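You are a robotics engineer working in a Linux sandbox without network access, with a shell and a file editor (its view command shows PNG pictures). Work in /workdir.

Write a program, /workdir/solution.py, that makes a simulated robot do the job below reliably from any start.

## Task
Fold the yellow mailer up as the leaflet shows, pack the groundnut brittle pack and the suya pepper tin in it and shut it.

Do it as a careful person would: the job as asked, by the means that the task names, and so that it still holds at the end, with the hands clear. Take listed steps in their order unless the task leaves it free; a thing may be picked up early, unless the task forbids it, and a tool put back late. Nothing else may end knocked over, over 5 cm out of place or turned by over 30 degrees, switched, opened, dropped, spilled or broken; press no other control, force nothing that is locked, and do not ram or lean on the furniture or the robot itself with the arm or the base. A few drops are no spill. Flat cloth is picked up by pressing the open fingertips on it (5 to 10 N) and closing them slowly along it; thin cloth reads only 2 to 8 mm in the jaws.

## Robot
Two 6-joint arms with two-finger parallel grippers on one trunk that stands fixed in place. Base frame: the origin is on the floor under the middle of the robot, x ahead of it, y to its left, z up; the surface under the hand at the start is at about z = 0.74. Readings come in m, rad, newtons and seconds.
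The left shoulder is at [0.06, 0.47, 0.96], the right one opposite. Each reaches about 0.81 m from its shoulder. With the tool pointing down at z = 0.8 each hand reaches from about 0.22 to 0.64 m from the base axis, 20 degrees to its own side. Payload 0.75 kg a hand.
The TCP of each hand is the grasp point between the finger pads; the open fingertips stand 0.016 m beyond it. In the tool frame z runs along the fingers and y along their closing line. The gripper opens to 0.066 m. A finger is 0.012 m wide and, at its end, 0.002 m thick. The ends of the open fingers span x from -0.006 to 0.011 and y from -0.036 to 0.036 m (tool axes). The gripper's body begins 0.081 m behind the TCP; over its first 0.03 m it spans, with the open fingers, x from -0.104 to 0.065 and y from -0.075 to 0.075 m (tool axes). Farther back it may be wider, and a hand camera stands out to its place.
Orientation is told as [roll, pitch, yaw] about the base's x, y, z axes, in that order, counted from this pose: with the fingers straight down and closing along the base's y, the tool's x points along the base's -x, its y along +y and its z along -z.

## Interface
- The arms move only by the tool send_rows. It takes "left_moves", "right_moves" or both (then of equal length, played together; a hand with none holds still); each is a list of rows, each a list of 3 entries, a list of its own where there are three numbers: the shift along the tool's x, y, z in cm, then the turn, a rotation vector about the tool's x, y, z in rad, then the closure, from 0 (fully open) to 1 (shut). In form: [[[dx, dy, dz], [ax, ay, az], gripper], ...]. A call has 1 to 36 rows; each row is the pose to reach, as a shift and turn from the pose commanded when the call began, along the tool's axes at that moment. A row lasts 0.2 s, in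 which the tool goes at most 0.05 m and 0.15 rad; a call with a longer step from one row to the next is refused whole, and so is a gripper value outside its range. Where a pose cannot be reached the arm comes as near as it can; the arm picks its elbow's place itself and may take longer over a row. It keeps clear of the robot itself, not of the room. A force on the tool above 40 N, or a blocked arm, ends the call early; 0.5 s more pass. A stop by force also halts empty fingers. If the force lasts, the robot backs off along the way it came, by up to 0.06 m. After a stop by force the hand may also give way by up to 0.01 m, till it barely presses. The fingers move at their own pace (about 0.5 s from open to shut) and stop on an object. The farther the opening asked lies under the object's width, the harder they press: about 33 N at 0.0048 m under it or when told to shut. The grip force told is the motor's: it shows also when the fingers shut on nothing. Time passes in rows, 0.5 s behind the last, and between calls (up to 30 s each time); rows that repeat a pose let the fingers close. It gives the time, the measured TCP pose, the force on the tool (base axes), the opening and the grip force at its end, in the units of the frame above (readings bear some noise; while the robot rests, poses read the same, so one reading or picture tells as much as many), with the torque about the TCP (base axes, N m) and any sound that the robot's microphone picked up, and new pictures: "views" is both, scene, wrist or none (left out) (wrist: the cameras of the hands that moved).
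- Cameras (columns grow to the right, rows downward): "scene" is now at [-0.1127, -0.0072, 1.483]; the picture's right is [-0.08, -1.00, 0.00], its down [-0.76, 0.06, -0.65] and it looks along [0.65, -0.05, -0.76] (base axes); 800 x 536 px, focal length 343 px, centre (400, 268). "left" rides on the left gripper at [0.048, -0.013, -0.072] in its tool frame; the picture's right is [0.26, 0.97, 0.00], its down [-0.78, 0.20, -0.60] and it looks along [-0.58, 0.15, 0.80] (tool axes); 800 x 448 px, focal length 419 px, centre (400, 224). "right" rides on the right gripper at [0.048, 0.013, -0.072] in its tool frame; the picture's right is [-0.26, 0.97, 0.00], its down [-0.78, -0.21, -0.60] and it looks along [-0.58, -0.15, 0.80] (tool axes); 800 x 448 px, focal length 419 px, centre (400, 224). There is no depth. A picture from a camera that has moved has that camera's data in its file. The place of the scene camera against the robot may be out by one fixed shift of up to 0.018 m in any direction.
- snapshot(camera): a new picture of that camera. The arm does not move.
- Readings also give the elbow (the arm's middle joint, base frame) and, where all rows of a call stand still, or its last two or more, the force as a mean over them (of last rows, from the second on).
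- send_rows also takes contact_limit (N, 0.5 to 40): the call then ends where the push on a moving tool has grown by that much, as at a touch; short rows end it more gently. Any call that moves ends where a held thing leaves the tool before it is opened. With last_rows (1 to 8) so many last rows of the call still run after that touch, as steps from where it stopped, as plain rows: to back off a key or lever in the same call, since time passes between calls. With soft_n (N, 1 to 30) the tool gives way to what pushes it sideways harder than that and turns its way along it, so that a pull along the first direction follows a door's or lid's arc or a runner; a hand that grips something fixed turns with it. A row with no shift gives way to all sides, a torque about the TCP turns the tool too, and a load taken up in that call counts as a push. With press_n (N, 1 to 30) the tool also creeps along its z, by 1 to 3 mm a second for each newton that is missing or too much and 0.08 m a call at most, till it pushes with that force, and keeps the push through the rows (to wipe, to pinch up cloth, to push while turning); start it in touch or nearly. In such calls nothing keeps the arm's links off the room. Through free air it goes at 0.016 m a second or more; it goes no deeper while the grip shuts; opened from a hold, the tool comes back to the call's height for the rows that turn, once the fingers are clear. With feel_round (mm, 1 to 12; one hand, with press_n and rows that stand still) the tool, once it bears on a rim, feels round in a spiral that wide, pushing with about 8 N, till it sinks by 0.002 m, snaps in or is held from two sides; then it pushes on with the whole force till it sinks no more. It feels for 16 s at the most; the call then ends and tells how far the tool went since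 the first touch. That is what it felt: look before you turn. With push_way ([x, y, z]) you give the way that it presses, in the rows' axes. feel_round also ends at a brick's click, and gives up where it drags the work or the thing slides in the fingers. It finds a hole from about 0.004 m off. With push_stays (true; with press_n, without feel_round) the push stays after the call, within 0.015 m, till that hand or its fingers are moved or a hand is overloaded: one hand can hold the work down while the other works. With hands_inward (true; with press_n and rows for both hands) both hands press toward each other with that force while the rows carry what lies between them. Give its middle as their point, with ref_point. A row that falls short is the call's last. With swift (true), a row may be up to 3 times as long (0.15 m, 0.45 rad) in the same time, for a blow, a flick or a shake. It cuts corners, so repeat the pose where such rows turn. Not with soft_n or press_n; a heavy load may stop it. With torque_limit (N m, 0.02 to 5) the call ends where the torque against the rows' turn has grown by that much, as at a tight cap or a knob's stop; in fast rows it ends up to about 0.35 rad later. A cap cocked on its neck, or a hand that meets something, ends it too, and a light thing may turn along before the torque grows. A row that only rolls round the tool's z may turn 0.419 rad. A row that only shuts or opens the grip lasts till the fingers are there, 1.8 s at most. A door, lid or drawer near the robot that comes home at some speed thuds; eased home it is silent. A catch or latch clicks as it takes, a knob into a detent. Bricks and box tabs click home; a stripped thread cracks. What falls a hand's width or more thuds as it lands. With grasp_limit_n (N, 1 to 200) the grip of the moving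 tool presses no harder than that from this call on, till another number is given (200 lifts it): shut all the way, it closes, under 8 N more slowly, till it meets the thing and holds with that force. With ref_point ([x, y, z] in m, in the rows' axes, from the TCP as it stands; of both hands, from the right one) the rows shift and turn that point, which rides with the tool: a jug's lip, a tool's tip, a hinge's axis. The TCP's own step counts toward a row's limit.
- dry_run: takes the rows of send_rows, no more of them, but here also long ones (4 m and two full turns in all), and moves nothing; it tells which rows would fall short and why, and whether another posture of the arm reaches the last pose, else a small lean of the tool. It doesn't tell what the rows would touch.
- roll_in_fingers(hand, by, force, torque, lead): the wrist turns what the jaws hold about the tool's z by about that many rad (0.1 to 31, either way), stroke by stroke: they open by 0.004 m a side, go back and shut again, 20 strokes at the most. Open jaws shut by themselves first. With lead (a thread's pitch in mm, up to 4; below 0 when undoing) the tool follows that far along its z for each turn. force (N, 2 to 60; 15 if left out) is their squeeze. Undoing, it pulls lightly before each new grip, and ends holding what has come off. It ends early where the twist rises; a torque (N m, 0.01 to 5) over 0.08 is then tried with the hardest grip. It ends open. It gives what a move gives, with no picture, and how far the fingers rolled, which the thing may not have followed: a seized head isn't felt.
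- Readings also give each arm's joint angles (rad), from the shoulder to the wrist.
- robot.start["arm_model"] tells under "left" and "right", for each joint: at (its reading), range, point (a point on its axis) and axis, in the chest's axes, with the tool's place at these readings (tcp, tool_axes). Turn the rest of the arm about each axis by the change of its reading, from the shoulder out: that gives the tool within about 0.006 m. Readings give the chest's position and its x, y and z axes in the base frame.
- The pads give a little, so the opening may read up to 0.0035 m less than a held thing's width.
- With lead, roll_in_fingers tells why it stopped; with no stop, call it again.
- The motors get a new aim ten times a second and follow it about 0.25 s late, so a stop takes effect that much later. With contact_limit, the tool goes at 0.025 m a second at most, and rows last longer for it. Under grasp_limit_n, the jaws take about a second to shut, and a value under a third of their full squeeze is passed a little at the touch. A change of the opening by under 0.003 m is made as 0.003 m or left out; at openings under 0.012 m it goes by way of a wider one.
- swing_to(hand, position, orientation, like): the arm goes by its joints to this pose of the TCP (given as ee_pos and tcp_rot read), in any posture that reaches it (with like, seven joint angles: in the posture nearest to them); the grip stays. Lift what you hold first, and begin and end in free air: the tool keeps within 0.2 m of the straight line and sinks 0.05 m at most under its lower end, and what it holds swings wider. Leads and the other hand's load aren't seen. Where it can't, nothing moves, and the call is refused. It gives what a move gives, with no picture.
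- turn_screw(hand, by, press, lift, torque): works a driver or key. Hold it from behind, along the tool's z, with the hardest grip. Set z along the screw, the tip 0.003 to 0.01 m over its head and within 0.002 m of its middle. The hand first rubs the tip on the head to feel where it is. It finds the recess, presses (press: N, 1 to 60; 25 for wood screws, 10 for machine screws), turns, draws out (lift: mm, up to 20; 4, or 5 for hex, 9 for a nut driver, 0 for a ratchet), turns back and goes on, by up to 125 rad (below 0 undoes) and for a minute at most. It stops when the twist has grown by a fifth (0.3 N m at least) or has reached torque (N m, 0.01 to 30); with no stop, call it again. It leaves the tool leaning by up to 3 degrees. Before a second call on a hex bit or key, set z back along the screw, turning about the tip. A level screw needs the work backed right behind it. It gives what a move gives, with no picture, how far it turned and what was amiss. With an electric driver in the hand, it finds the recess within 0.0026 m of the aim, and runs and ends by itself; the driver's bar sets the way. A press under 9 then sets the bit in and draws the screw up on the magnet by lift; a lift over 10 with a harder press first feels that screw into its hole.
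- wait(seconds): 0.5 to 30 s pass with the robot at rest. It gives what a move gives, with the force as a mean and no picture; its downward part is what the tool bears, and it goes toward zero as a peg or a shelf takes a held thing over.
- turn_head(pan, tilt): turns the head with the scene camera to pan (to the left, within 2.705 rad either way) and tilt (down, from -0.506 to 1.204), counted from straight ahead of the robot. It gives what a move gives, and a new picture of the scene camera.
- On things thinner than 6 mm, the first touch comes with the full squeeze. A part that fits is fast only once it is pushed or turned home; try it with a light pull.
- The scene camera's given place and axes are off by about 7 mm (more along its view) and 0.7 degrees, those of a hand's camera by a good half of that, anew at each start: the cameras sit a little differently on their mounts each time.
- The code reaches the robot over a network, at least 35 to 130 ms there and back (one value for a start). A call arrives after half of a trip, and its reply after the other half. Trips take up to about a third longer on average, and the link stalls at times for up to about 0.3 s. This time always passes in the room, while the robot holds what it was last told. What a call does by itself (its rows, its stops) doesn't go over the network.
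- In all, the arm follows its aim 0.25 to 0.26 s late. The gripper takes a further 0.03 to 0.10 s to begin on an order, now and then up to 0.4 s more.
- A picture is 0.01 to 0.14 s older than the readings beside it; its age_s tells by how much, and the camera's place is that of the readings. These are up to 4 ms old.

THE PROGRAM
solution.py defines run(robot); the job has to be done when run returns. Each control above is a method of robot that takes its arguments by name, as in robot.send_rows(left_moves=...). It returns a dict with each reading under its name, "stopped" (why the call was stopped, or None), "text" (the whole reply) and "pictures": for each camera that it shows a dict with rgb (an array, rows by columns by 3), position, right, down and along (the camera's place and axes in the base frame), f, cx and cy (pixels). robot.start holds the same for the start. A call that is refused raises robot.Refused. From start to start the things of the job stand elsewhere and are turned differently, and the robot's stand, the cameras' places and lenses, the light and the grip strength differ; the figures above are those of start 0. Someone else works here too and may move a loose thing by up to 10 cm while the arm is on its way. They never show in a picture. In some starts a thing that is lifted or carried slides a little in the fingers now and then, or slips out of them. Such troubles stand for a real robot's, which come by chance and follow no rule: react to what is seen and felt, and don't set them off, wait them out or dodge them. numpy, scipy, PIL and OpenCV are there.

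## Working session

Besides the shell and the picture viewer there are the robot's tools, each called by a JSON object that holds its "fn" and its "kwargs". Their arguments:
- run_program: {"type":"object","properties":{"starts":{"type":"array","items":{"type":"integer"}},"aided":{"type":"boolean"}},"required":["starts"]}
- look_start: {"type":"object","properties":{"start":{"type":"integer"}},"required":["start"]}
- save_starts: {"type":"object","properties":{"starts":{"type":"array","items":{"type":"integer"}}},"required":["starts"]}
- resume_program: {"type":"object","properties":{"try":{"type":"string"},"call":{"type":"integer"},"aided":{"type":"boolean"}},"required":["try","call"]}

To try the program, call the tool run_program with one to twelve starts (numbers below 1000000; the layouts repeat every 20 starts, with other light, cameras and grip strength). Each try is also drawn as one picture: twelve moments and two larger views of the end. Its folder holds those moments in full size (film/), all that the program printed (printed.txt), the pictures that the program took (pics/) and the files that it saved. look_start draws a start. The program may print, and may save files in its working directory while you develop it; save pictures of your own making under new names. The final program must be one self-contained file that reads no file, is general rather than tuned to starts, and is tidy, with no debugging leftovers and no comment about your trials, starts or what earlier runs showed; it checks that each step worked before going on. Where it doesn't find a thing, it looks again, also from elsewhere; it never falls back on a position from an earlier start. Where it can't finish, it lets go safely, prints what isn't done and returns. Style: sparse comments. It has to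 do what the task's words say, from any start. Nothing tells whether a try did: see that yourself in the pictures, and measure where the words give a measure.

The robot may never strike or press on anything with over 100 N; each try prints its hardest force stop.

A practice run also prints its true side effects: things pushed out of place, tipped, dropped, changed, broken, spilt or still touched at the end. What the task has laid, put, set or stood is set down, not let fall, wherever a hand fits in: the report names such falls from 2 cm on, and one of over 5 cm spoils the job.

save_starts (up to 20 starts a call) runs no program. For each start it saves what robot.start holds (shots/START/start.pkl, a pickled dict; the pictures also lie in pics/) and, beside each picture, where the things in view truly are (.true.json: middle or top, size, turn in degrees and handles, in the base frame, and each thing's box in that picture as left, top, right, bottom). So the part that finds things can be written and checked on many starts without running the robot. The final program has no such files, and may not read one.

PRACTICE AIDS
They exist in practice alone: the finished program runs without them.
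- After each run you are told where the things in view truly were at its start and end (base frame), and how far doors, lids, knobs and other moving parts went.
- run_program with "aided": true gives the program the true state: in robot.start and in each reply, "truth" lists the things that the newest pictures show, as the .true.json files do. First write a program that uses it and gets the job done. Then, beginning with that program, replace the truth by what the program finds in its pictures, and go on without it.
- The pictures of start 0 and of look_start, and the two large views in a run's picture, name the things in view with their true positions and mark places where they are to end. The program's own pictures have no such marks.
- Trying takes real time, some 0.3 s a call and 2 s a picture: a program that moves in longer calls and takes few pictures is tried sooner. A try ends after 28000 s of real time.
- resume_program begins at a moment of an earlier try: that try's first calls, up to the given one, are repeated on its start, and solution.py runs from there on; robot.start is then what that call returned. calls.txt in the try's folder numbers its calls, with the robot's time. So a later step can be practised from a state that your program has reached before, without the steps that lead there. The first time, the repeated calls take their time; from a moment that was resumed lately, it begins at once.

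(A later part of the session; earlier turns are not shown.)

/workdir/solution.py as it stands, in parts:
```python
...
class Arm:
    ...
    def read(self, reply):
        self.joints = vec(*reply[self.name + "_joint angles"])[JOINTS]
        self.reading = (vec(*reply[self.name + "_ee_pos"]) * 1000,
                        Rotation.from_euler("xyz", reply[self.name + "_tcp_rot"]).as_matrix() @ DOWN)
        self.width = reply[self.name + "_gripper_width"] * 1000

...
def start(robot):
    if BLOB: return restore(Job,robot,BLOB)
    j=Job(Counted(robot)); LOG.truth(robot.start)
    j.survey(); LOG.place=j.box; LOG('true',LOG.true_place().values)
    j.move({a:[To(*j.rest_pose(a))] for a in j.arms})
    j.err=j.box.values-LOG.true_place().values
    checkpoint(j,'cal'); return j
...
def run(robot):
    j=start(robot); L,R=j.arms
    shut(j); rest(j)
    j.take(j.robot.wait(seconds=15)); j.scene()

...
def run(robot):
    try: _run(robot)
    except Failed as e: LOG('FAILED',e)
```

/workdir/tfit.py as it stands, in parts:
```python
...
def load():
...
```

```bash
cd /workdir && ./lg 024 200; ./lg 037 170; ./lg 019 200
```

```text
33 over |L p(16 75 13) e(1 1 1) F(-8 -9 3) w0   # M(346 -6 742)y-91 t0 F=44 rfe=16 
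34 hold |L p(16 75 5) e(1 1 1) F(-3 -1 20) w0   # M(346 -7 742)y-91 t0 F=44 rfe=16 
35 snap 
36 pre |R p(24 -121 32) e(0 1 -0) F(-1 0 3) w0   
37 o85 |R p(20 -68 52) e(-4 3 6) F(7 -7 5) w0 |L p(14 76 5) e(0 2 0) F(-9 -5 20) w0   # M(347 -6 741)y-91 t0 F=91 rfe=16 
38 o105 |R p(22 -54 52) e(-2 -3 1) F(-7 -4 -2) w0 |L p(15 76 5) e(1 3 1) F(-8 -4 20) w0   # M(348 -6 749)y-91 t7 F=98 B=7 rfe=16 lo=1 
39 o125 |R p(15 -53 44) e(-9 -21 -2) F(5 -14 7) w0 |L p(15 77 6) e(1 3 1) F(-4 -1 20) w0   # M(348 -6 748)y-91 t6 F=103 B=6 rfe=15 lo=2 ro=-2 
40 o145 |R p(10 -47 31) e(-14 -29 -2) F(5 -14 8) w0 |L p(15 79 8) e(1 5 3) F(2 6 18) w0   # M(349 -7 744)y-91 t1 F=117 rfe=14 lbe=1 lo=1 ro=-6 rt=4 lw=1 
41 o160 |R p(15 -28 24) e(-9 -17 3) F(11 -14 18) w0 |L p(14 79 5) e(0 5 1) F(3 7 17) w0   # M(351 -8 741)y-90 t0 F=141 lfe=-7 rfe=-7 lbe=1 rt=1 lw=1 
42 o175 |R p(11 -22 21) e(-13 -14 13) F(15 -14 28) w0 |L p(11 82 5) e(-3 8 0) F(4 7 17) w0   # M(356 -5 741)y-91 t0 F=147 lfe=-20 rfe=-21 lbe=1 rt=1 lw=1 
43 press |R p(11 -21 19) e(-13 -14 11) F(12 -10 29) w0   # M(356 -5 741)y-91 t0 F=150 lfe=-29 rfe=-30 lbe=1 rt=1 lw=1 
44 release |R p(25 -95 100) e(1 0 1) F(-1 1 -5) w0   # M(356 -5 742)y-91 t0 F=83 lfe=-12 rfe=-8 lbe=1 rt=1 lw=1 
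45 off |L p(-53 113 131) e(-0 3 1) F(2 3 -4) w0   # M(355 -4 741)y-91 t0 F=83 lfe=-12 rfe=-8 lbe=1 rt=1 lw=1 
46 move |L p(-335 -25 192) e(1 1 2) F(3 5 0) w66 |R p(323 -13 192) e(-1 0 2) F(-1 -0 -5) w66   # M(355 -4 741)y-91 t0 F=83 lfe=-12 rfe=-8 lbe=1 rt=1 ri=1 lw=1 
47 snap 
== checkpoint front call 47 t 125.6
48 over |L p(-41 -65 58) e(-1 -0 -2) F(-5 -3 2) w36   # M(355 -4 741)y-91 t0 F=83 lfe=-12 rfe=-8 
49 fork |L p(-36 -60 10) e(-1 -0 0) F(-6 -3 3) w9   
50 pin |L p(-35 -58 4) e(-0 2 -1) F(-5 -3 21) w2   # M(355 -5 742)y-91 t0 F=88 lfe=-12 rfe=-8 
51 snap 
52 f0 |R p(132 -87 25) e(0 1 -0) F(3 -1 3) w51  DECK right 14  
53 f1 |R p(97 -20 26) e(-1 -2 1) F(6 -4 1) w51   # M(355 -5 742)y-91 t0 F=88 lfe=-12 rfe=96 
54 f2 |R p(59 -36 25) e(-3 -0 0) F(2 0 3) w51   # M(355 -5 742)y-91 t0 F=88 lfe=-12 rfe=152 
55 f3 |R p(61 -53 25) e(-1 -0 -0) F(4 -4 2) w10   # M(354 -5 742)y-91 t0 F=88 lfe=-12 rfe=170 
56 f4 |R p(149 -22 110) e(-1 0 -0) F(-5 4 -3) w52   # M(354 -5 742)y-91 t0 F=88 lfe=-12 rfe=92 
== checkpoint rfe call 56 t 153.4
57 pre |R p(157 86 8) e(1 -0 0) F(-0 2 3) w64   
58 in |R p(150 87 -0) e(1 1 -0) F(11 -5 5) w65   
59 lift |R p(102 91 54) e(-1 5 15) F(-2 3 7) w64   # M(356 -3 741)y-89 t0 F=88 lfe=-12 rfe=92 rbe=78 
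60 over |R p(56 82 9) e(-4 -4 -1) F(7 -7 2) w66   # M(351 -8 742)y-93 t0 F=88 lfe=-12 rfe=92 rbe=171 
61 back |R p(128 86 140) e(-1 0 1) F(-2 1 -4) w66   # M(351 -8 742)y-93 t0 F=88 lfe=-12 rfe=92 rbe=91 
62 unfork |L p(-33 -65 3) e(3 -5 -1) F(-6 -5 21) w26   # M(356 -10 742)y-93 t0 F=83 lfe=-12 rfe=92 rbe=91 
63 off |L p(-80 -62 127) e(1 2 1) F(6 3 -3) w26   # M(356 -11 742)y-93 t0 F=83 lfe=-12 rfe=92 rbe=91 
64 move |L p(-333 -32 192) e(0 2 2) F(3 6 -0) w66 |R p(326 -21 192) e(0 1 2) F(-4 4 -1) w66   
== checkpoint right call 64 t 177.5
65 over |R p(40 -65 60) e(-0 -0 1) F(6 -3 3) w36   
66 fork |R p(33 -59 9) e(-2 0 -1) F(5 -2 3) w8   
67 pin |R p(33 -58 3) e(-2 2 -1) F(2 -0 21) w2   # M(357 -10 742)y-93 t0 F=88 lfe=-12 rfe=92 rbe=91 
68 snap 
69 f0 |L p(-132 -90 27) e(-0 -2 2) F(-4 -3 3) w54   
70 f1 |L p(-98 -18 25) e(0 0 -0) F(-6 -4 1) w54   # M(357 -10 742)y-93 t0 F=88 lfe=94 rfe=92 rbe=91 
71 f2 |L p(-62 -37 25) e(-0 -1 0) F(-6 -4 2) w54   # M(357 -10 742)y-93 t0 F=88 lfe=152 rfe=92 rbe=91 
72 f3 |L p(-63 -51 25) e(-1 2 -0) F(-5 -4 1) w10   # M(357 -10 742)y-92 t0 F=88 lfe=169 rfe=92 rbe=91 
73 f4 |L p(-151 -24 110) e(-1 -2 -0) F(4 3 -4) w52   # M(357 -10 742)y-92 t0 F=88 lfe=92 rfe=92 rbe=91 
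74 pre |L p(-157 85 8) e(-1 -1 0) F(2 2 2) w64   # M(357 -9 742)y-92 t0 F=88 lfe=92 rfe=92 rbe=91 
75 in |L p(-149 85 -0) e(-0 -1 -0) F(-9 -4 6) w65   
76 lift |L p(-102 85 42) e(1 -1 2) F(6 10 -2) w64   # M(357 -10 742)y-93 t0 F=88 lfe=92 rfe=92 lbe=81 rbe=91 
77 over |L p(-60 85 8) e(0 -1 -2) F(-8 -7 3) w64   # M(357 -10 742)y-93 t0 F=88 lfe=92 rfe=92 lbe=170 rbe=91 
78 back |L p(-127 88 140) e(2 2 1) F(1 1 -4) w64   # M(357 -10 742)y-93 t0 F=88 lfe=92 rfe=92 lbe=90 rbe=91 
79 unfork |R p(29 -65 3) e(-4 -5 -2) F(7 -6 20) w26   # M(361 -8 742)y-93 t0 F=84 lfe=92 rfe=92 lbe=90 rbe=91 
80 off |R p(77 -64 128) e(0 -1 2) F(-6 4 -3) w26   # M(363 -7 742)y-93 t0 F=84 lfe=92 rfe=92 lbe=90 rbe=91 
81 move |L p(-337 -47 192) e(1 2 2) F(4 6 -0) w64 |R p(322 -12 192) e(-0 1 2) F(-4 5 0) w64   
82 snap 
== checkpoint left call 82 t 229.0
83 over |R p(38 25 13) e(0 1 1) F(4 -2 4) w0   
84 pin |R p(38 26 4) e(-0 2 -1) F(2 -3 21) w0 r:rail/rfe=4  # M(363 -7 741)y-93 t0 F=84 lfe=92 rfe=92 lbe=90 rbe=91 
== checkpoint pinned call 84 t 237.4
85 h0 |L p(-96 85 36) e(-1 -1 -2) F(1 -1 2) w64   
86 h1 |L p(-94 86 35) e(1 -0 -2) F(1 -0 2) w2   # M(363 -7 741)y-93 t0 F=84 lfe=92 rfe=92 lbe=88 rbe=91 
87 h2 |L p(-105 47 43) e(-10 25 16) F(-6 6 34) w2 |R p(34 21 3) e(-4 -3 -1) F(0 -2 21) w0 hands=0 r:rail/rfe=4  # M(352 -4 741)y-86 t0 F=82 B=26 lfe=92 rfe=96 lbe=87 rbe=
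88 unpin |R p(79 -25 118) e(0 1 1) F(-5 3 -2) w0 r:rail/rfe=3 hands=1  # M(351 -4 741)y-87 t0 F=82 B=26 lfe=92 rfe=92 lbe=87 rbe=91 
89 move |R p(327 -19 191) e(1 -0 1) F(-2 3 -2) w66   # M(350 -3 742)y-87 t0 F=82 B=26 lfe=92 rfe=92 lbe=87 rbe=91 
90 snap 
== checkpoint held call 90 t 257.1
91 pre |R p(240 -2 8) e(-0 -2 -0) F(-1 2 2) w66   # M(349 -3 742)y-88 t0 F=82 B=26 lfe=92 rfe=92 lbe=87 rbe=91 
92 in |R p(236 -1 0) e(3 -1 0) F(10 -5 13) w66   
93 curl |R p(179 -1 72) e(-1 -1 -0) F(-2 7 -3) w66   # M(348 -2 742)y-88 t0 F=82 B=26 lfe=92 rfe=92 lbe=88 rbe=91 ro=30 rt=17 ri=13 
94 s1 |R p(81 -3 115) e(-4 -3 2) F(4 -3 2) w66   # M(346 -2 742)y-89 t0 F=82 B=25 lfe=92 rfe=92 lbe=88 rbe=91 ro=89 rt=12 ri=9 
95 s2 |R p(249 -0 81) e(-1 -0 1) F(-3 6 -4) w66   # M(346 -2 742)y-89 t0 F=82 B=25 lfe=92 rfe=92 lbe=88 rbe=91 ro=42 rt=6 ri=4 
== checkpoint flap call 95 t 269.5
96 r0 |R p(227 -3 70) e(-1 2 0) F(1 -3 3) w62   
97 r1 |R p(97 -6 115) e(-1 -1 0) F(4 -4 2) w62   # M(345 -2 742)y-89 t0 F=82 B=25 lfe=92 rfe=92 lbe=88 rbe=91 ro=86 rt=8 ri=5 
98 r2 |R p(66 -6 110) e(-2 -1 -0) F(3 0 -4) w62   # M(345 -1 742)y-90 t0 F=82 B=25 lfe=92 rfe=108 lbe=88 rbe=92 ro=92 rt=19 ri=14 
99 r3 |R p(48 -6 87) e(-2 -1 -1) F(6 -3 2) w62   # M(344 -1 742)y-90 t0 F=82 B=25 lfe=92 rfe=108 lbe=88 rbe=92 ro=92 rt=51 ri=16 
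100 r4 |R p(45 -6 63) e(1 -1 -2) F(6 -4 4) w62   # M(344 -1 742)y-90 t0 F=82 B=25 lfe=92 rfe=108 lbe=88 rbe=91 ro=91 rt=80 ri=17 
101 r5 |R p(49 -6 45) e(-3 -1 1) F(5 -3 4) w50   # M(344 -1 741)y-90 t0 F=82 B=25 lfe=92 rfe=108 lbe=88 rbe=91 ro=91 rt=80 ri=42 
102 r6 |R p(67 -3 29) e(-1 2 1) F(6 -3 4) w31   # M(344 -1 741)y-90 t0 F=83 B=25 lfe=92 rfe=93 lbe=88 rbe=91 ro=90 rt=83 ri=70 
103 r7 |R p(81 -2 27) e(-4 3 5) F(-6 3 6) w16   # M(345 -1 741)y-89 t0 F=84 B=25 lfe=92 rfe=89 lbe=88 rbe=90 ro=89 rt=76 ri=95 
104 r8 |R p(93 -2 26) e(-2 3 4) F(-9 6 -3) w9   # M(345 -1 742)y-89 t0 F=83 B=24 lfe=92 rfe=90 lbe=88 rbe=90 ro=90 rt=69 ri=111 
105 open |R p(73 -4 25) e(-2 1 3) F(-2 1 -2) w40   # M(344 -1 742)y-89 t0 F=83 B=24 lfe=92 rfe=89 lbe=88 rbe=90 ro=89 rt=67 ri=95 
106 up |R p(75 -29 99) e(0 1 -1) F(-5 3 -3) w40   # M(344 -1 742)y-90 t0 F=83 B=24 lfe=92 rfe=89 lbe=88 rbe=90 ro=51 rt=46 ri=60 
== checkpoint roll call 106 t 290.2
12 move |L p(-133 1 11) e(-2 1 -1) F(1 2 3) w0 |R p(132 -0 10) e(1 -0 -3) F(-1 1 2) w0   # M(306 16 741)y-81 t0 
13 move |L p(-132 1 3) e(-1 1 -1) F(-2 -1 10) w0 |R p(133 -1 2) e(2 -1 -2) F(3 -1 13) w0   
14 move |L p(-93 78 3) e(2 -5 -2) F(-7 -9 11) w0 |R p(159 11 3) e(1 -0 -1) F(-5 4 1) w0   # M(344 -5 741)y-91 t0 
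15 move |L p(-307 70 193) e(-1 1 3) F(3 5 -0) w66 |R p(344 -31 192) e(-2 3 2) F(-0 -0 -5) w66   # M(345 -5 742)y-91 t0 
16 snap 
drag [-3.43 -1.27 -0.07]
== checkpoint drag call 16 t 49.7
17 over |L p(-34 -17 12) e(1 -2 -0) F(-4 -5 2) w0   
18 hold |L p(-33 -16 5) e(2 -1 0) F(-8 -7 21) w0   # M(345 -6 741)y-91 t0 
19 snap 
20 pre |R p(157 -87 7) e(1 -1 -1) F(-1 1 3) w66   
21 in |R p(149 -87 -1) e(0 -1 -1) F(8 -2 4) w66   
22 lift |R p(135 -89 33) e(-3 -3 -2) F(-0 0 -5) w66   # M(345 -6 741)y-91 t0 rfe=6 
23 ease |R p(159 -87 35) e(-0 -1 -0) F(-6 3 -4) w66   
24 pre |R p(158 -87 8) e(2 -1 -0) F(-1 1 3) w66   
25 in |R p(148 -88 -1) e(-1 -2 -1) F(7 -3 4) w66   
26 lift |R p(135 -88 32) e(-2 -2 -3) F(1 0 -6) w66   # M(345 -6 741)y-91 t0 rfe=41 
27 ease |R p(159 -86 35) e(-0 -0 -0) F(-5 3 -3) w66   # M(345 -6 741)y-91 t0 rfe=16 
28 tilt |R p(160 -101 7) e(-0 0 1) F(2 -0 4) w66   
29 under |R p(155 -102 7) e(49 2 2) F(3 -2 3) w66  right hand out of reach, approached as far as the arm can: row 2 (row 2: the arm would meet the robot's body; short by 0.008 m and 0.0 rad) 
30 snap 
Traceback (most recent call last):
  File "solution.py", line 759, in run
    spatula(j,R,-1); resync(j); checkpoint(j,'fup')
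    ~~~~~~~^^^^^^^^
  File "solution.py", line 736, in spatula
    G(j,'under',arm,To(j.box.at(140*s,101*w,5)),To(j.box.at(106*s,104*w,5)),step=10,views='both')
    ~^^^^^^^^^^^^^^^^^^^^^^^^^^^^^^^^^^^^^^^^^^^^^^^^^^^^^^^^^^^^^^^^^^^^^^^^^^^^^^^^^^^^^^^^^^^^
  File "solution.py", line 719, in G
    if not j.go(arm,*w,**k): j.scene(); raise Failed(tag)
```

```bash
cd /workdir && f(){ ./lg $1 400 | grep -v ' snap $' | sed -E 's/(lfe|rfe|lbe|rbe)=[-0-9]+ //g; s/ +/ /g; s/M\(([-0-9]+) ([-0-9]+) [0-9]+\)/M(\1 \2)/' | cut -c1-${2:-150}; }; f 039 140 | head -26; f 045 150; f 046 150
```

```text
85 h0 |L p(-96 91 38) e(-1 -1 0) F(2 3 3) w26 # M(363 -7)y-93 t0 F=84 
86 h1 |L p(-93 91 37) e(2 -1 -0) F(3 3 5) w2 # M(363 -7)y-93 t0 F=84 
87 h2 |L p(-96 46 47) e(-1 -2 -2) F(0 3 4) w2 # M(362 -7)y-92 t0 F=84 B=55 
88 h3 |L p(-94 72 47) e(1 -2 -1) F(-8 -9 1) w2 # M(362 -7)y-92 t0 F=84 B=23 
89 h4 |L p(-94 72 46) e(1 -2 -2) F(-1 -1 -1) w27 # M(362 -7)y-92 t0 F=84 B=20 
90 h5 |L p(-95 76 111) e(0 -0 4) F(-0 1 -4) w27 
91 h0 |L p(-96 78 47) e(-1 0 1) F(2 2 3) w27 
92 h1 |L p(-94 77 47) e(1 -1 0) F(-2 -2 5) w2 # M(362 -7)y-92 t0 F=84 B=20 
93 h2 |L p(-95 31 41) e(0 -1 -1) F(-2 0 9) w2 # M(361 -6)y-92 t0 F=84 B=76 
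94 h3 |L p(-95 64 49) e(0 -1 -1) F(-8 -10 2) w2 l:cam/lw=0 # M(362 -6)y-92 t0 F=84 B=35 
95 h4 |L p(-94 66 49) e(1 1 -1) F(-5 -7 1) w27 # M(362 -6)y-92 t0 F=84 B=30 
96 h5 |L p(-94 68 111) e(1 0 2) F(-1 0 -4) w27 
97 h0 |L p(-97 71 51) e(-2 2 1) F(1 2 2) w27 
98 h1 |L p(-95 70 50) e(-0 1 1) F(2 3 6) w2 # M(362 -6)y-92 t0 F=84 B=30 
99 h2 |L p(-94 25 39) e(1 -1 2) F(-3 -1 14) w2 # M(362 -6)y-92 t0 F=84 B=86 
100 h3 |L p(-95 60 51) e(0 -1 1) F(-8 -10 2) w2 l:rail/lid=0 l:wrist/lid=3 l:rail/tuck=2 l:wrist/tuck=0 l:rail/lw=0 l:cam/lw=0 l:wrist/lw=7 
101 h4 |L p(-95 61 51) e(0 1 1) F(-2 -3 1) w27 # M(362 -6)y-92 t0 F=84 B=35 
102 h5 |L p(-94 64 112) e(1 0 1) F(0 -1 -5) w27 
103 h0 |L p(-97 67 50) e(-2 2 0) F(2 2 2) w27 
104 h1 |L p(-95 67 50) e(0 2 -0) F(5 7 6) w2 # M(362 -6)y-92 t0 F=84 B=35 
105 h2 |L p(-95 22 33) e(0 1 1) F(1 3 11) w2 # M(362 -6)y-92 t0 F=84 B=92 
106 h6 |L p(-94 22 34) e(1 2 2) F(0 2 24) w2 
107 unpin |R p(78 -25 118) e(-1 2 1) F(-6 3 -4) w0 r:cam/lid=6 r:rail/r:cam/rw=7 hands=-0 
108 move |R p(325 -20 189) e(0 -1 -1) F(-2 4 -3) w66 # M(362 -6)y-92 t0 F=84 B=92 
== checkpoint held call 109 t 293.7
110 pre |R p(241 -2 8) e(1 -2 -0) F(-2 1 3) w66 
120 r0 |R p(228 -6 71) e(0 -1 1) F(2 -4 4) w60 # M(361 -6)y-92 t0 F=84 B=92 lid=-15 ro=41 rt=7 ri=5 
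121 r1 |R p(98 -8 85) e(-2 -3 -0) F(5 -3 2) w60 # M(361 -6)y-92 t0 F=84 B=92 lid=-15 ro=89 rt=8 ri=6 
122 r2 |R p(80 -8 78) e(-2 -3 -2) F(10 -4 8) w60 # M(361 -6)y-92 t0 F=84 B=92 lid=-15 ro=90 rt=45 ri=16 rw=-4 
123 r3 |R p(79 -8 72) e(-4 -3 -0) F(-0 -1 15) w62 # M(361 -6)y-92 t0 F=84 B=92 lid=-15 ro=90 rt=62 ri=17 
124 nod |L p(-94 26 34) e(0 -0 -0) F(-1 -1 -1) w2 # M(361 -6)y-92 t0 F=84 B=91 lid=-15 ro=86 rt=87 ri=15 
125 r3 |R p(80 -9 53) e(-2 -4 -8) F(-1 -2 14) w62 # M(361 -6)y-92 t0 F=84 B=91 lid=-15 ro=88 rt=93 ri=47 
127 snap # M(361 -9)y-92 t1 F=86 B=90 lid=-15 ro=89 rt=98 ri=47 
128 r4 |R p(59 -8 46) e(-1 -3 -3) F(5 -2 3) w60 # M(361 -10)y-92 t1 F=85 B=89 lid=-15 ro=87 rt=88 ri=38 
129 r5 |R p(64 -5 24) e(-2 0 0) F(5 -2 4) w40 # M(362 -10)y-91 t1 F=85 B=89 lid=-15 ro=89 rt=95 ri=51 
130 r7 |R p(74 -4 14) e(-2 1 2) F(-2 1 4) w30 # M(363 -8)y-92 t1 F=86 B=89 lid=-15 ro=89 rt=98 ri=64 
== checkpoint roll call 130 t 361.6
131 shut |R p(93 -2 12) e(-0 3 0) F(-5 3 -1) w8 # M(366 -4)y-92 t1 F=85 B=88 lid=-15 ro=90 rt=74 ri=106 
132 f10 |R p(92 -2 12) e(-1 3 0) F(-5 2 -0) w9 
133 f6 |R p(93 -2 12) e(-0 3 -0) F(-4 3 -1) w9 # M(365 -4)y-92 t1 F=85 B=88 lid=-15 ro=90 rt=74 ri=106 
134 f3 |R p(93 -3 12) e(-0 2 0) F(-5 2 0) w9 # M(365 -4)y-92 t1 F=85 B=88 lid=-15 ro=90 rt=75 ri=105 
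135 open |R p(93 -3 12) e(-0 2 0) F(-4 2 -2) w39 # M(362 -6)y-93 t1 F=84 B=88 lid=-15 ro=90 rt=79 ri=100 
136 up |R p(90 -30 100) e(-0 0 0) F(-0 -0 -5) w39 # M(361 -6)y-93 t1 F=84 B=88 lid=-15 ro=90 rt=79 ri=100 
== checkpoint click call 136 t 371.4
137 p0 |R p(92 -2 76) e(0 1 0) F(-2 0 2) w20 # M(361 -6)y-93 t1 F=84 B=88 lid=-15 ro=90 rt=80 ri=100 
138 p1 |R p(93 -1 71) e(1 2 4) F(3 -2 27) w19 heard: click, click # M(361 -6)y-93 t1 F=84 B=89 lid=-15 ro=90 rt=83 ri=96 
[('heard', 'click, click')]
139 p2 |R p(92 -1 126) e(-0 2 1) F(-0 1 -4) w20 # M(370 -13)y-87 t0 F=84 B=89 lid=-15 ro=90 rt=83 ri=96 
140 g0 |L p(-91 28 38) e(2 1 3) F(-3 -1 -3) w27 # M(369 -13)y-87 t0 F=84 B=89 lid=-15 ro=90 rt=83 ri=96 
141 g1 |L p(-92 -40 123) e(3 -2 -0) F(8 3 -4) w27 # M(369 -13)y-87 t0 F=88 B=89 lid=-15 ro=90 rt=83 ri=96 
142 move |L p(-333 -45 192) e(0 1 2) F(3 6 0) w66 |R p(325 -23 191) e(-1 -0 1) F(-2 6 -1) w66 
== checkpoint right call 143 t 388.2
144 over |R p(43 0 14) e(-0 0 2) F(5 -4 3) w0 
145 pin |R p(43 1 2) e(-0 1 -2) F(4 -4 16) w0 
146 pre |L p(-239 -1 9) e(1 -1 1) F(1 2 3) w66 
147 in |L p(-235 -0 -0) e(-2 -0 -0) F(-10 -5 10) w66 
148 curl |L p(-179 -0 73) e(1 -0 1) F(4 7 -4) w66 # M(369 -13)y-87 t0 F=88 B=89 lid=-15 lo=32 lt=14 li=11 ro=90 rt=83 ri=96 
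149 s1 |L p(-83 -3 113) e(2 -3 -0) F(-5 -6 2) w66 # M(369 -13)y-87 t0 F=88 B=89 lid=-14 lo=90 lt=11 li=8 ro=90 rt=83 ri=96 
150 s2 |L p(-248 -0 80) e(2 -0 0) F(2 6 -4) w66 # M(369 -13)y-87 t0 F=88 B=89 lid=-14 lo=90 lt=5 li=3 ro=90 rt=83 ri=96 
== checkpoint flap call 150 t 409.0
151 r0 |L p(-227 -5 70) e(1 0 0) F(-3 -4 3) w62 # M(369 -13)y-87 t0 F=88 B=89 lid=-14 lo=42 lt=5 li=3 ro=90 rt=83 ri=96 
152 r1 |L p(-98 -7 86) e(2 -2 1) F(-6 -5 3) w62 # M(369 -13)y-87 t0 F=88 B=89 lid=-14 lo=90 lt=5 li=3 ro=90 rt=83 ri=96 
153 r2 |L p(-79 -7 78) e(3 -2 -2) F(-6 -0 5) w59 # M(369 -13)y-87 t0 F=88 B=89 lid=-14 lo=90 lt=50 li=12 ro=90 rt=83 ri=96 
154 r3 |L p(-82 -8 64) e(1 -3 -8) F(0 -0 9) w60 # M(369 -13)y-87 t0 F=88 B=89 lid=-14 lo=85 lt=94 li=11 ro=90 rt=83 ri=96 
155 r3 |L p(-80 -7 56) e(2 -2 -4) F(0 -1 11) w60 # M(369 -13)y-87 t0 F=88 B=89 lid=-14 lo=88 lt=90 li=49 ro=90 rt=83 ri=96 
157 snap # M(369 -13)y-87 t0 F=88 B=89 lid=-14 lo=89 lt=98 li=42 ro=90 rt=83 ri=96 
158 r4 |L p(-60 -9 45) e(0 -4 -4) F(-6 -2 3) w59 # M(369 -13)y-87 t0 F=88 B=89 lid=-14 lo=88 lt=90 li=40 ro=90 rt=83 ri=96 
159 r5 |L p(-63 -7 25) e(3 -2 1) F(-6 -2 4) w39 hands=2 # M(369 -13)y-87 t0 F=88 B=89 lid=-14 lo=89 lt=98 li=51 ro=90 rt=83 ri=96 
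160 r7 |L p(-71 -4 19) e(5 1 7) F(4 2 8) w30 hands=2 # M(369 -13)y-87 t0 F=88 B=89 lid=-14 lo=90 lt=99 li=60 ro=90 rt=83 ri=96 
== checkpoint roll call 160 t 445.9
161 shut |L p(-94 -3 17) e(-1 2 5) F(0 0 3) w8 # M(370 -13)y-87 t0 F=87 B=88 lid=-14 lo=90 lt=73 li=108 ro=90 rt=83 ri=96 
162 open |L p(-93 -4 17) e(-0 1 5) F(2 -0 0) w39 # M(370 -13)y-87 t0 F=88 B=88 lid=-14 lo=90 lt=80 li=99 ro=90 rt=83 ri=96 
163 up |L p(-90 -29 101) e(-0 1 1) F(-0 -0 -4) w39 heard: click, click # M(370 -13)y-87 t0 F=89 B=89 lid=-14 lo=90 lt=80 li=99 ro=90 rt=83 ri=96 
164 p0 |L p(-92 -1 77) e(-0 2 1) F(3 1 3) w21 
165 p1 |L p(-92 -2 71) e(0 1 4) F(-0 -0 31) w20 # M(370 -13)y-87 t0 F=89 B=89 lid=-14 lo=90 lt=82 li=97 ro=90 rt=83 ri=96 
[]
166 p2 |L p(-92 -1 126) e(0 2 1) F(-0 -0 -5) w21 
167 move |L p(-342 -23 192) e(2 2 2) F(3 5 -0) w66 
168 unpin |R p(63 -21 130) e(-0 -1 -2) F(-3 4 -4) w0 
169 move |R p(314 -58 192) e(-1 0 2) F(-2 5 -1) w66 
== checkpoint tray call 170 t 468.4
```

```bash
cd /workdir && cat t4.py | head -50; for r in 022; do python3 - <<EOF
import glob,re
s=open(sorted(glob.glob('runs/$r*'))[-1]+'/solution.py').read()
i=s.rfind('def run(robot):',0,s.rfind('_run=run'))
print(s[i:s.rfind('_run=run')][:900])
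EOF
done; python3 - <<EOF
import pickle,numpy as np
s=pickle.load(open('shots/0/start.pkl','rb'))
print(list(s.keys())); print(np.round(s['arm_model']['left']['range'],2)); print(np.round(s['arm_model']['left']['point'],3))
EOF
cat shots/0/pics/*scene.true.json | head -c 1500; ls shots/0 shots/0/pics
```

```text
import pickle,glob,json,sys,time,numpy as np,cv2,os
for f in ('a_core','dbg','b_vision','b2_fit','c_task'): exec(open(f'src/{f}.py').read())
_reg()
rng=np.random.default_rng(int(sys.argv[1])); ims=[]
CASES=[('023','fup',-1),('024','front',-1),('037','left',None),('039','held',-1),('046','tray',-1),('047','wings',-2),('048','tuck',-12),('050','end',-1)]
def draw(v,place,ang):
    px=np.stack(np.meshgrid(np.arange(290,510,.5),np.arange(170,370,.5)),-1); sh=cast(v,placed(place,ang),px.reshape(-1,2)-.25)[0].reshape(px.shape[:2])
    im=cv2.resize(v.rgb[170:370,290:510,::-1],None,fx=2,fy=2,interpolation=cv2.INTER_CUBIC); e=(sh!=np.roll(sh,1,0))|(sh!=np.roll(sh,1,1)); im[e]=(255,0,0); return im
for r,cp,i in CASES:
    R=f'runs/{r}_start12'
    if i is None: continue
    n,st,T=pickle.load(open(f'{R}/state_{cp if cp!="end" else "bent"}.pkl','rb'))
    f=sorted(glob.glob(R+'/pics/*scene.png'))[i]; pic=json.load(open(f[:-3]+'json')); pic['rgb']=cv2.imread(f)[...,::-1].copy()
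    v=View(pic,st['head']); m=T['yellow mailer']; tp=vec(m['centre'][0]*1000,m['centre'][1]*1000,m['yaw']); ta={n:T['yellow mailer '+n]['now'] for n in NAMES[1:]}
    if cp=='end': tp=vec(341,-12,-80); ta.update({'lid':91,'tuck flap':88,'left lid wing':89,'right lid wing':89})
    free={'fup':['front wall','right front ear'],'front':['front wall','left front ear','right front ear'],'held':['back wall','right back ear','right front ear'],'tray':['lid'],'wings':['lid','tuck flap'],'tuck':['lid','tuck flap'],'end':['lid']}[cp]
    a=dict(ta); a.update({k:a[k]+rng.uniform(-15,15) for k in free}); P=Place(*(tp+rng.uniform(-1,1,3)*[20,20,6]))
    t0=time.time(); P=search_place(v,P,a,40); t1=time.time(); c=P.values-tp
    for it in range(2):
        for k in free: a[k]=search_angle([v],P,a,k,ta[k]-40,ta[k]+30)
        cs={SHORT[k]:round(a[k]-ta[k]) for k in free}
        P,a,q=fit_mailer([v],P,a,{k:10 for k in free})
    print(cp,'coarse',c.round(),cs,'fine',(P.values-tp).round(1),'q%.2f'%q,{SHORT[k]:round(a[k]-ta[k],1).item() for k in a if abs(a[k]-ta[k])>1.5},'%.2f %.2f'%(t1-t0,time.time()-t1))
    ims.append(draw(v,P,a))
ims.append(cv2.resize(np.uint8(np.repeat(v.card[170:370,290:510,None],3,2)*127+128),None,fx=2,fy=2)); ims+=[ims[0]*0]*(9-len(ims))
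cv2.imwrite('m1.png',np.vstack([np.hstack(ims[i:i+3]) for i in (0,3)]))
def run(robot):
    j=start(robot); L,R=j.arms; arm=R; s=1; w=-1
    j.hold_base(L,10,-35,force=20,lean=(32,15)); resync(j)
    for i in range(3):
        pry(j,arm,(95*s,86*w),(s,0),53.8,(-1,0))
        if now('right front ear')>8: break
    h=Hinge(j.box,(0,59*w),(0,w)); back=vec(s*sin(58)*cos(16*(w<0)),sin(58)*sin(16*(w<0)),cos(58))
    Q=lambda a:j.tool(back,s*h.radial(a+90))
    G(j,'tilt',arm,To(j.box.at(162*s,90*w,35),Q(0)),To(j.box.at(160*s,90*w,6)),step=25)
    G(j,'under',arm,To(j.box.at(140*s,97*w,5)),To(j.box.at(104*s,108*w,5)),step=10,views='both')
    checkpoint(j,'under')
    at=lambda a,x,r=50:h.at(a,r,1.5,x*s*X)
    n=lambda a:j.way(*h.radial(a+90))
    G(j,'wedge',arm,To(j.box.at(96,-109,4.5),load=4*Z-j.way(5,0,0)),To(j.box.at(88,-109,7),load=7*Z-j.way(8,0,0)),step=5,rest=2,views='both')
    for a in (15,30,45,60):
        T('a%d'%a); j.move({arm:[To(at(a,84),Q(a),load=
['stopped', 'text', 'clock', 'left_ee_pos', 'left_tcp_rot', 'left_wrist_force', 'left_ft_torque', 'left_gripper_width', 'left_gripper_force', 'left_joint angles', 'left_elbow', 'right_ee_pos', 'right_tcp_rot', 'right_wrist_force', 'right_ft_torque', 'right_gripper_width', 'right_gripper_force', 'right_joint angles', 'right_elbow', 'chest position', 'chest axes', 'head pan, tilt', 'pictures', 'arm_model']
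[[-3.05  3.05]
 [-1.82  1.22]
 [ 0.    0.  ]
 [ 0.03  3.11]
 [-3.05  3.05]
 [-1.83  2.2 ]
 [-3.05  3.05]]
[[ 0.06   0.47  -0.048]
 [ 0.06   0.47   0.   ]
 [ 0.06   0.47   0.   ]
 [ 0.161  0.271  0.209]
 [ 0.246  0.102  0.274]
 [ 0.289  0.018  0.306]
 [ 0.288  0.019  0.202]]
{"time_s": 0.0, "things": [{"name": "yellow mailer", "centre": [0.38, -0.142, 0.741], "size": [0.196, 0.118, 0.003], "yaw": -28.0, "tilt": 0, "foot_top_z": [0.74, 0.743], "box": [404, 273, 473, 348]}, {"name": "groundnut brittle pack", "centre": [0.423, -0.402, 0.749], "size": [0.085, 0.045, 0.019], "yaw": 6.0, "tilt": 0, "foot_top_z": [0.74, 0.759], "box": [520, 271, 551, 302]}, {"name": "yellow mailer inside", "top": [0.382, -0.139, 0.743], "size": [0.152, 0.091], "yaw": -28.0}, {"name": "suya pepper tin", "centre": [0.564, 0.239, 0.749], "size": [0.054, 0.054, 0.019], "yaw": -50.0, "tilt": 0, "foot_top_z": [0.74, 0.759], "box": [286, 252, 307, 271]}, {"name": "yellow mailer front wall", "centre": [0.338, -0.223, 0.741], "moves": "turns", "axis": [-0.88, 0.47, 0.0], "pivot": [0.353, -0.195, 0.741], "now": 0.0, "shut_open": [90.0, 0.0], "box": [451, 287, 497, 358]}, {"name": "yellow mailer right front ear", "centre": [0.445, -0.279, 0.741], "handles": [[0.465, -0.285, 0.741]], "moves": "turns", "axis": [-0.47, -0.88, 0.0], "pivot": [0.421, -0.268, 0.741], "now": -0.0, "shut_open": [90.0, 0.0], "box": [474, 274, 498, 295]}, {"name": "yellow mailer left front ear", "centre": [0.231, -0.165, 0.741], "handles": [[0.215, -0.152, 0.741]], "moves": "turns", "axis": [0.47, 0.88, 0.0], "pivot": [0.253, -0.179, 0.741], "now": -0.0, "shut_open": [90.0, 0.0], "box": [445, 347, 477, 368]}, {"name": "yellow mailer left back ear", "centre": [0.316, -0.006, 0.741], "handles": [[0.295, 0.0, shots/0:
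pics
start.pkl

shots/0/pics:
000_left.json
000_left.png
000_left.true.json
000_right.json
000_right.png
000_right.true.json
000_scene.json
000_scene.png
000_scene.true.json
```

```bash
cd /workdir && f(){ ./lg $1 400 | grep -v ' snap $' | sed -E 's/(lfe|rfe|lbe|rbe|lo|ro|lt|rt|li|ri)=[-0-9]+ //g; s/ +/ /g; s/M\(([-0-9]+) ([-0-9]+) [0-9]+\)/M(\1 \2)/' | cut -c1-${2:-150}; }; f 048 170 | head -44; f 050 190
```

```text
171 k0 |L p(-248 153 42) e(1 1 2) F(1 2 3) w66/0 # M(370 -13)y-87 t0 F=89 B=89 lid=-14 tuck=-1 lw=1 rw=-1 
172 k1 |L p(-249 153 7) e(-1 1 1) F(1 1 2) w66/0 
173 k2 |L p(-249 153 7) e(-0 1 1) F(3 3 4) w51/10 
174 k3 |L p(-30 -18 108) e(-1 -1 -2) F(-8 -4 -2) w51/9 
175 k4 |L p(-28 3 17) e(1 -1 0) F(-8 -5 2) w51/9 
176 k5 |L p(-26 6 9) e(3 2 0) F(-0 0 1) w51/10 
177 k6 |L p(-27 6 9) e(2 2 0) F(-8 -3 1) w63/0 
178 k7 |L p(-29 -18 117) e(0 0 2) F(0 0 -4) w63/0 
179 move |L p(-344 -26 191) e(0 0 1) F(3 6 -1) w66/0 
180 k0 |R p(267 99 39) e(1 1 -1) F(-0 1 2) w66/0 
181 k1 |R p(268 97 5) e(2 -1 -1) F(-0 2 3) w66/0 
182 k2 |R p(268 97 4) e(2 -1 -2) F(-0 -0 5) w43/5 
183 k3 |R p(33 -19 109) e(-1 -2 -1) F(7 -5 0) w43/5 
184 k4 |R p(34 3 16) e(-0 -1 -1) F(6 -4 2) w43/5 
185 k5 |R p(34 4 8) e(0 -0 -1) F(3 -3 3) w43/5 
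186 k6 |R p(33 4 8) e(-1 0 -1) F(6 -5 2) w54/0 
187 k7 |R p(32 -20 117) e(-2 -2 2) F(-0 0 -5) w54/0 
188 move |R p(315 -60 190) e(0 0 0) F(-2 4 -2) w66/0 
== checkpoint packed call 189 t 521.8
190 w0 |L p(-134 91 197) e(-0 -1 -0) F(-7 -10 -3) w36/0 |R p(134 91 197) e(1 -2 0) F(6 -10 -3) w36/0 
191 w1 |L p(-120 79 142) e(1 0 1) F(1 2 2) w36/0 |R p(122 77 142) e(1 -1 2) F(-2 5 1) w36/0 
192 w2 |L p(-119 78 139) e(1 -1 -1) F(4 6 5) w2/33 |R p(122 77 140) e(1 -1 0) F(-4 8 4) w2/33 # lid=-13 rw=0 
193 w3 |L p(-118 56 142) e(-1 -1 -2) F(9 9 -2) w2/33 |R p(116 56 145) e(-1 -1 0) F(-6 9 1) w2/33 # M(369 -12)y-86 t0 lid=-10 lw=29 rw=29 
194 w3 |L p(-103 39 145) e(-0 1 -0) F(-7 -5 1) w2/33 |R p(101 36 147) e(-1 -2 2) F(6 -7 -3) w2/33 # M(372 -12)y-87 t0 lid=-7 lw=61 rw=61 
195 w3 |L p(-87 25 140) e(-1 -1 -2) F(-7 -6 -2) w2/33 |R p(83 24 142) e(-3 -2 0) F(6 -6 3) w2/33 hands=3 # M(372 -12)y-86 t0 lid=-1 lw=90 rw=91 
196 w4 |L p(-86 2 124) e(-0 0 -3) F(11 4 -2) w2/33 |R p(84 1 125) e(-2 -1 -1) F(-9 4 -1) w2/33 hands=3 # M(373 -12)y-86 t0 lid=18 
197 w4 |L p(-86 -12 101) e(-1 3 -2) F(3 -0 2) w2/34 |R p(85 -14 102) e(-1 1 -1) F(-3 1 4) w2/33 hands=3 # M(374 -12)y-86 t0 lid=38 
198 w4 |L p(-87 -18 80) e(-0 4 -1) F(-3 0 2) w2/33 |R p(87 -21 80) e(0 1 -1) F(-2 1 4) w2/33 hands=6 # M(375 -12)y-86 t0 lid=54 rw=89 
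199 w5 |L p(-89 -21 81) e(-1 1 0) F(7 1 -6) w17/0 |R p(89 -23 78) e(1 -1 -2) F(-5 1 -6) w17/0 hands=7 # M(374 -12)y-86 t0 F=90 lid=25 lw=82 rw=83 
200 w6 |L p(-118 -62 147) e(0 1 -0) F(7 1 -4) w17/0 |R p(119 -64 148) e(1 -0 0) F(-5 1 -4) w17/0 
201 move |L p(-343 -25 191) e(1 1 1) F(-3 -5 -2) w66/0 |R p(313 -59 192) e(-2 1 2) F(2 -4 -2) w66/0 
== checkpoint wings call 202 t 547.1
203 t0 |L p(-137 -5 203) e(-1 -1 -1) F(1 2 3) w35/0 |R p(137 -4 203) e(1 -0 -2) F(0 2 2) w35/0 
204 t1 |L p(-67 -5 203) e(-1 -1 -2) F(-4 -3 3) w35/0 |R p(65 -2 205) e(-1 2 -0) F(3 -5 3) w35/0 # B=91 
205 t2 |L p(-66 -2 203) e(-0 2 -2) F(-3 -0 -1) w2/33 |R p(64 -2 205) e(-2 2 -0) F(3 -3 1) w2/33 # M(377 -13)y-85 t0 lid=24 
206 t3 |L p(-66 -21 188) e(0 0 -2) F(2 1 4) w2/33 |R p(66 -21 188) e(-0 -0 -1) F(-0 1 1) w2/33 # M(385 -11)y-86 t2 lid=27 tuck=28 lw=85 rw=84 
207 t3 |L p(-66 -25 166) e(-0 1 -1) F(-5 -4 3) w2/33 |R p(66 -26 167) e(-0 -0 -0) F(2 -5 4) w2/33 # M(390 -11)y-86 t3 lid=28 tuck=61 lw=86 rw=85 
208 t3 |L p(-67 -19 150) e(-1 2 -1) F(-1 -3 1) w2/33 |R p(65 -20 150) e(-1 0 -0) F(2 -6 5) w2/33 # M(395 -10)y-86 t4 lid=29 tuck=86 
209 t4 |L p(-66 -25 181) e(-0 -2 -3) F(4 3 0) w2/33 |R p(65 -26 181) e(-1 -2 -3) F(-4 4 -0) w2/33 # M(377 -11)y-86 t0 lid=27 tuck=42 lw=84 rw=84 
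210 t5 |L p(-146 -23 182) e(-0 1 -1) F(3 4 -6) w27/0 |R p(145 -24 181) e(-1 -0 -2) F(-2 5 -6) w27/0 # M(377 -11)y-86 t0 
211 move |L p(-343 -23 192) e(1 1 2) F(3 7 1) w64/0 |R p(314 -69 192) e(-1 0 2) F(-2 6 0) w64/0 
== checkpoint tuck call 212 t 571.8
213 d0 |R p(-33 -33 209) e(-1 -2 12) F(-4 5 3) w64/0 |L p(-31 79 53) e(1 -1 1) F(-6 -9 4) w0/26 
214 d1 |L p(-31 67 53) e(1 1 1) F(8 11 -5) w0/26 
213 d0 |R p(-33 -33 212) e(-1 -2 16) F(-4 4 2) w64/0 |L p(-30 80 53) e(2 -0 1) F(-6 -8 3) w0/25 # M(377 -11)y-86 t0 F=90 B=91 lid=27 tuck=42 lw=84 rw=84 
214 d1 |L p(-31 67 52) e(1 1 0) F(7 11 -5) w0/26 
want 40 43.6
215 d2 |R p(-31 -56 162) e(1 1 2) F(-10 10 1) w64/0 |L p(-31 67 53) e(1 1 1) F(6 11 -5) w0/26 # lid=34 tuck=56 lw=87 rw=87 
want 54 49.6
216 d2 |R p(-32 -75 125) e(-0 1 0) F(-7 5 0) w64/0 |L p(-31 67 52) e(1 1 0) F(7 10 -5) w0/26 # lid=48 tuck=63 lw=88 rw=88 
want 56 75
217 d2 |R p(-32 -70 104) e(0 -1 1) F(-6 3 1) w64/1 |L p(-31 67 53) e(1 1 1) F(6 9 -5) w0/26 # lid=52 tuck=82 
want 56 95
218 d2 |R p(-34 -58 95) e(-2 -2 0) F(7 -8 3) w64/2 |L p(-32 68 54) e(0 2 2) F(5 10 -5) w0/26 # M(377 -10)y-86 t0 tuck=100 
want 56 110
219 d2 |R p(-34 -44 96) e(-2 1 3) F(7 -8 4) w64/1 |L p(-32 68 53) e(-0 2 1) F(7 13 -5) w0/26 # M(378 -10)y-86 t0 lid=51 tuck=115 
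== checkpoint bent call 219 t 584.9
220 d3 |R p(-32 -47 83) e(-0 1 3) F(-8 6 4) w65/3 |L p(-32 67 54) e(-0 1 2) F(2 4 -5) w0/26 r:cam/lid=6 r:cam/tuck=4 # M(377 -10)y-86 t0 lid=56 tuck=116 
221 d3 |R p(-32 -48 71) e(-0 1 3) F(-4 3 6) w65/3 |L p(-32 68 55) e(-0 2 3) F(2 4 -4) w0/26 r:cam/lid=2 r:cam/tuck=3 # lid=63 
222 d4 |L p(-83 114 93) e(0 1 2) F(1 -1 -4) w0/25 
223 d5 |R p(-31 3 83) e(1 2 -2) F(7 -2 5) w65/4 # lid=71 tuck=104 lw=89 rw=89 
224 d5 |R p(-31 -17 76) e(1 2 -3) F(5 -2 6) w64/1 # lid=79 tuck=99 
225 d5 |R p(-31 -35 66) e(1 5 -0) F(2 3 8) w64/2 # F=89 lid=91 
226 d6 |R p(-31 -35 66) e(1 5 -0) F(0 2 13) w64/1 
None
229 d7 |R p(-33 -40 130) e(-1 -0 2) F(0 0 -5) w64/0 
230 move |L p(-343 -26 191) e(0 1 1) F(4 5 -0) w66/0 |R p(314 -73 191) e(-1 -1 1) F(-3 5 -1) w64/0 
```

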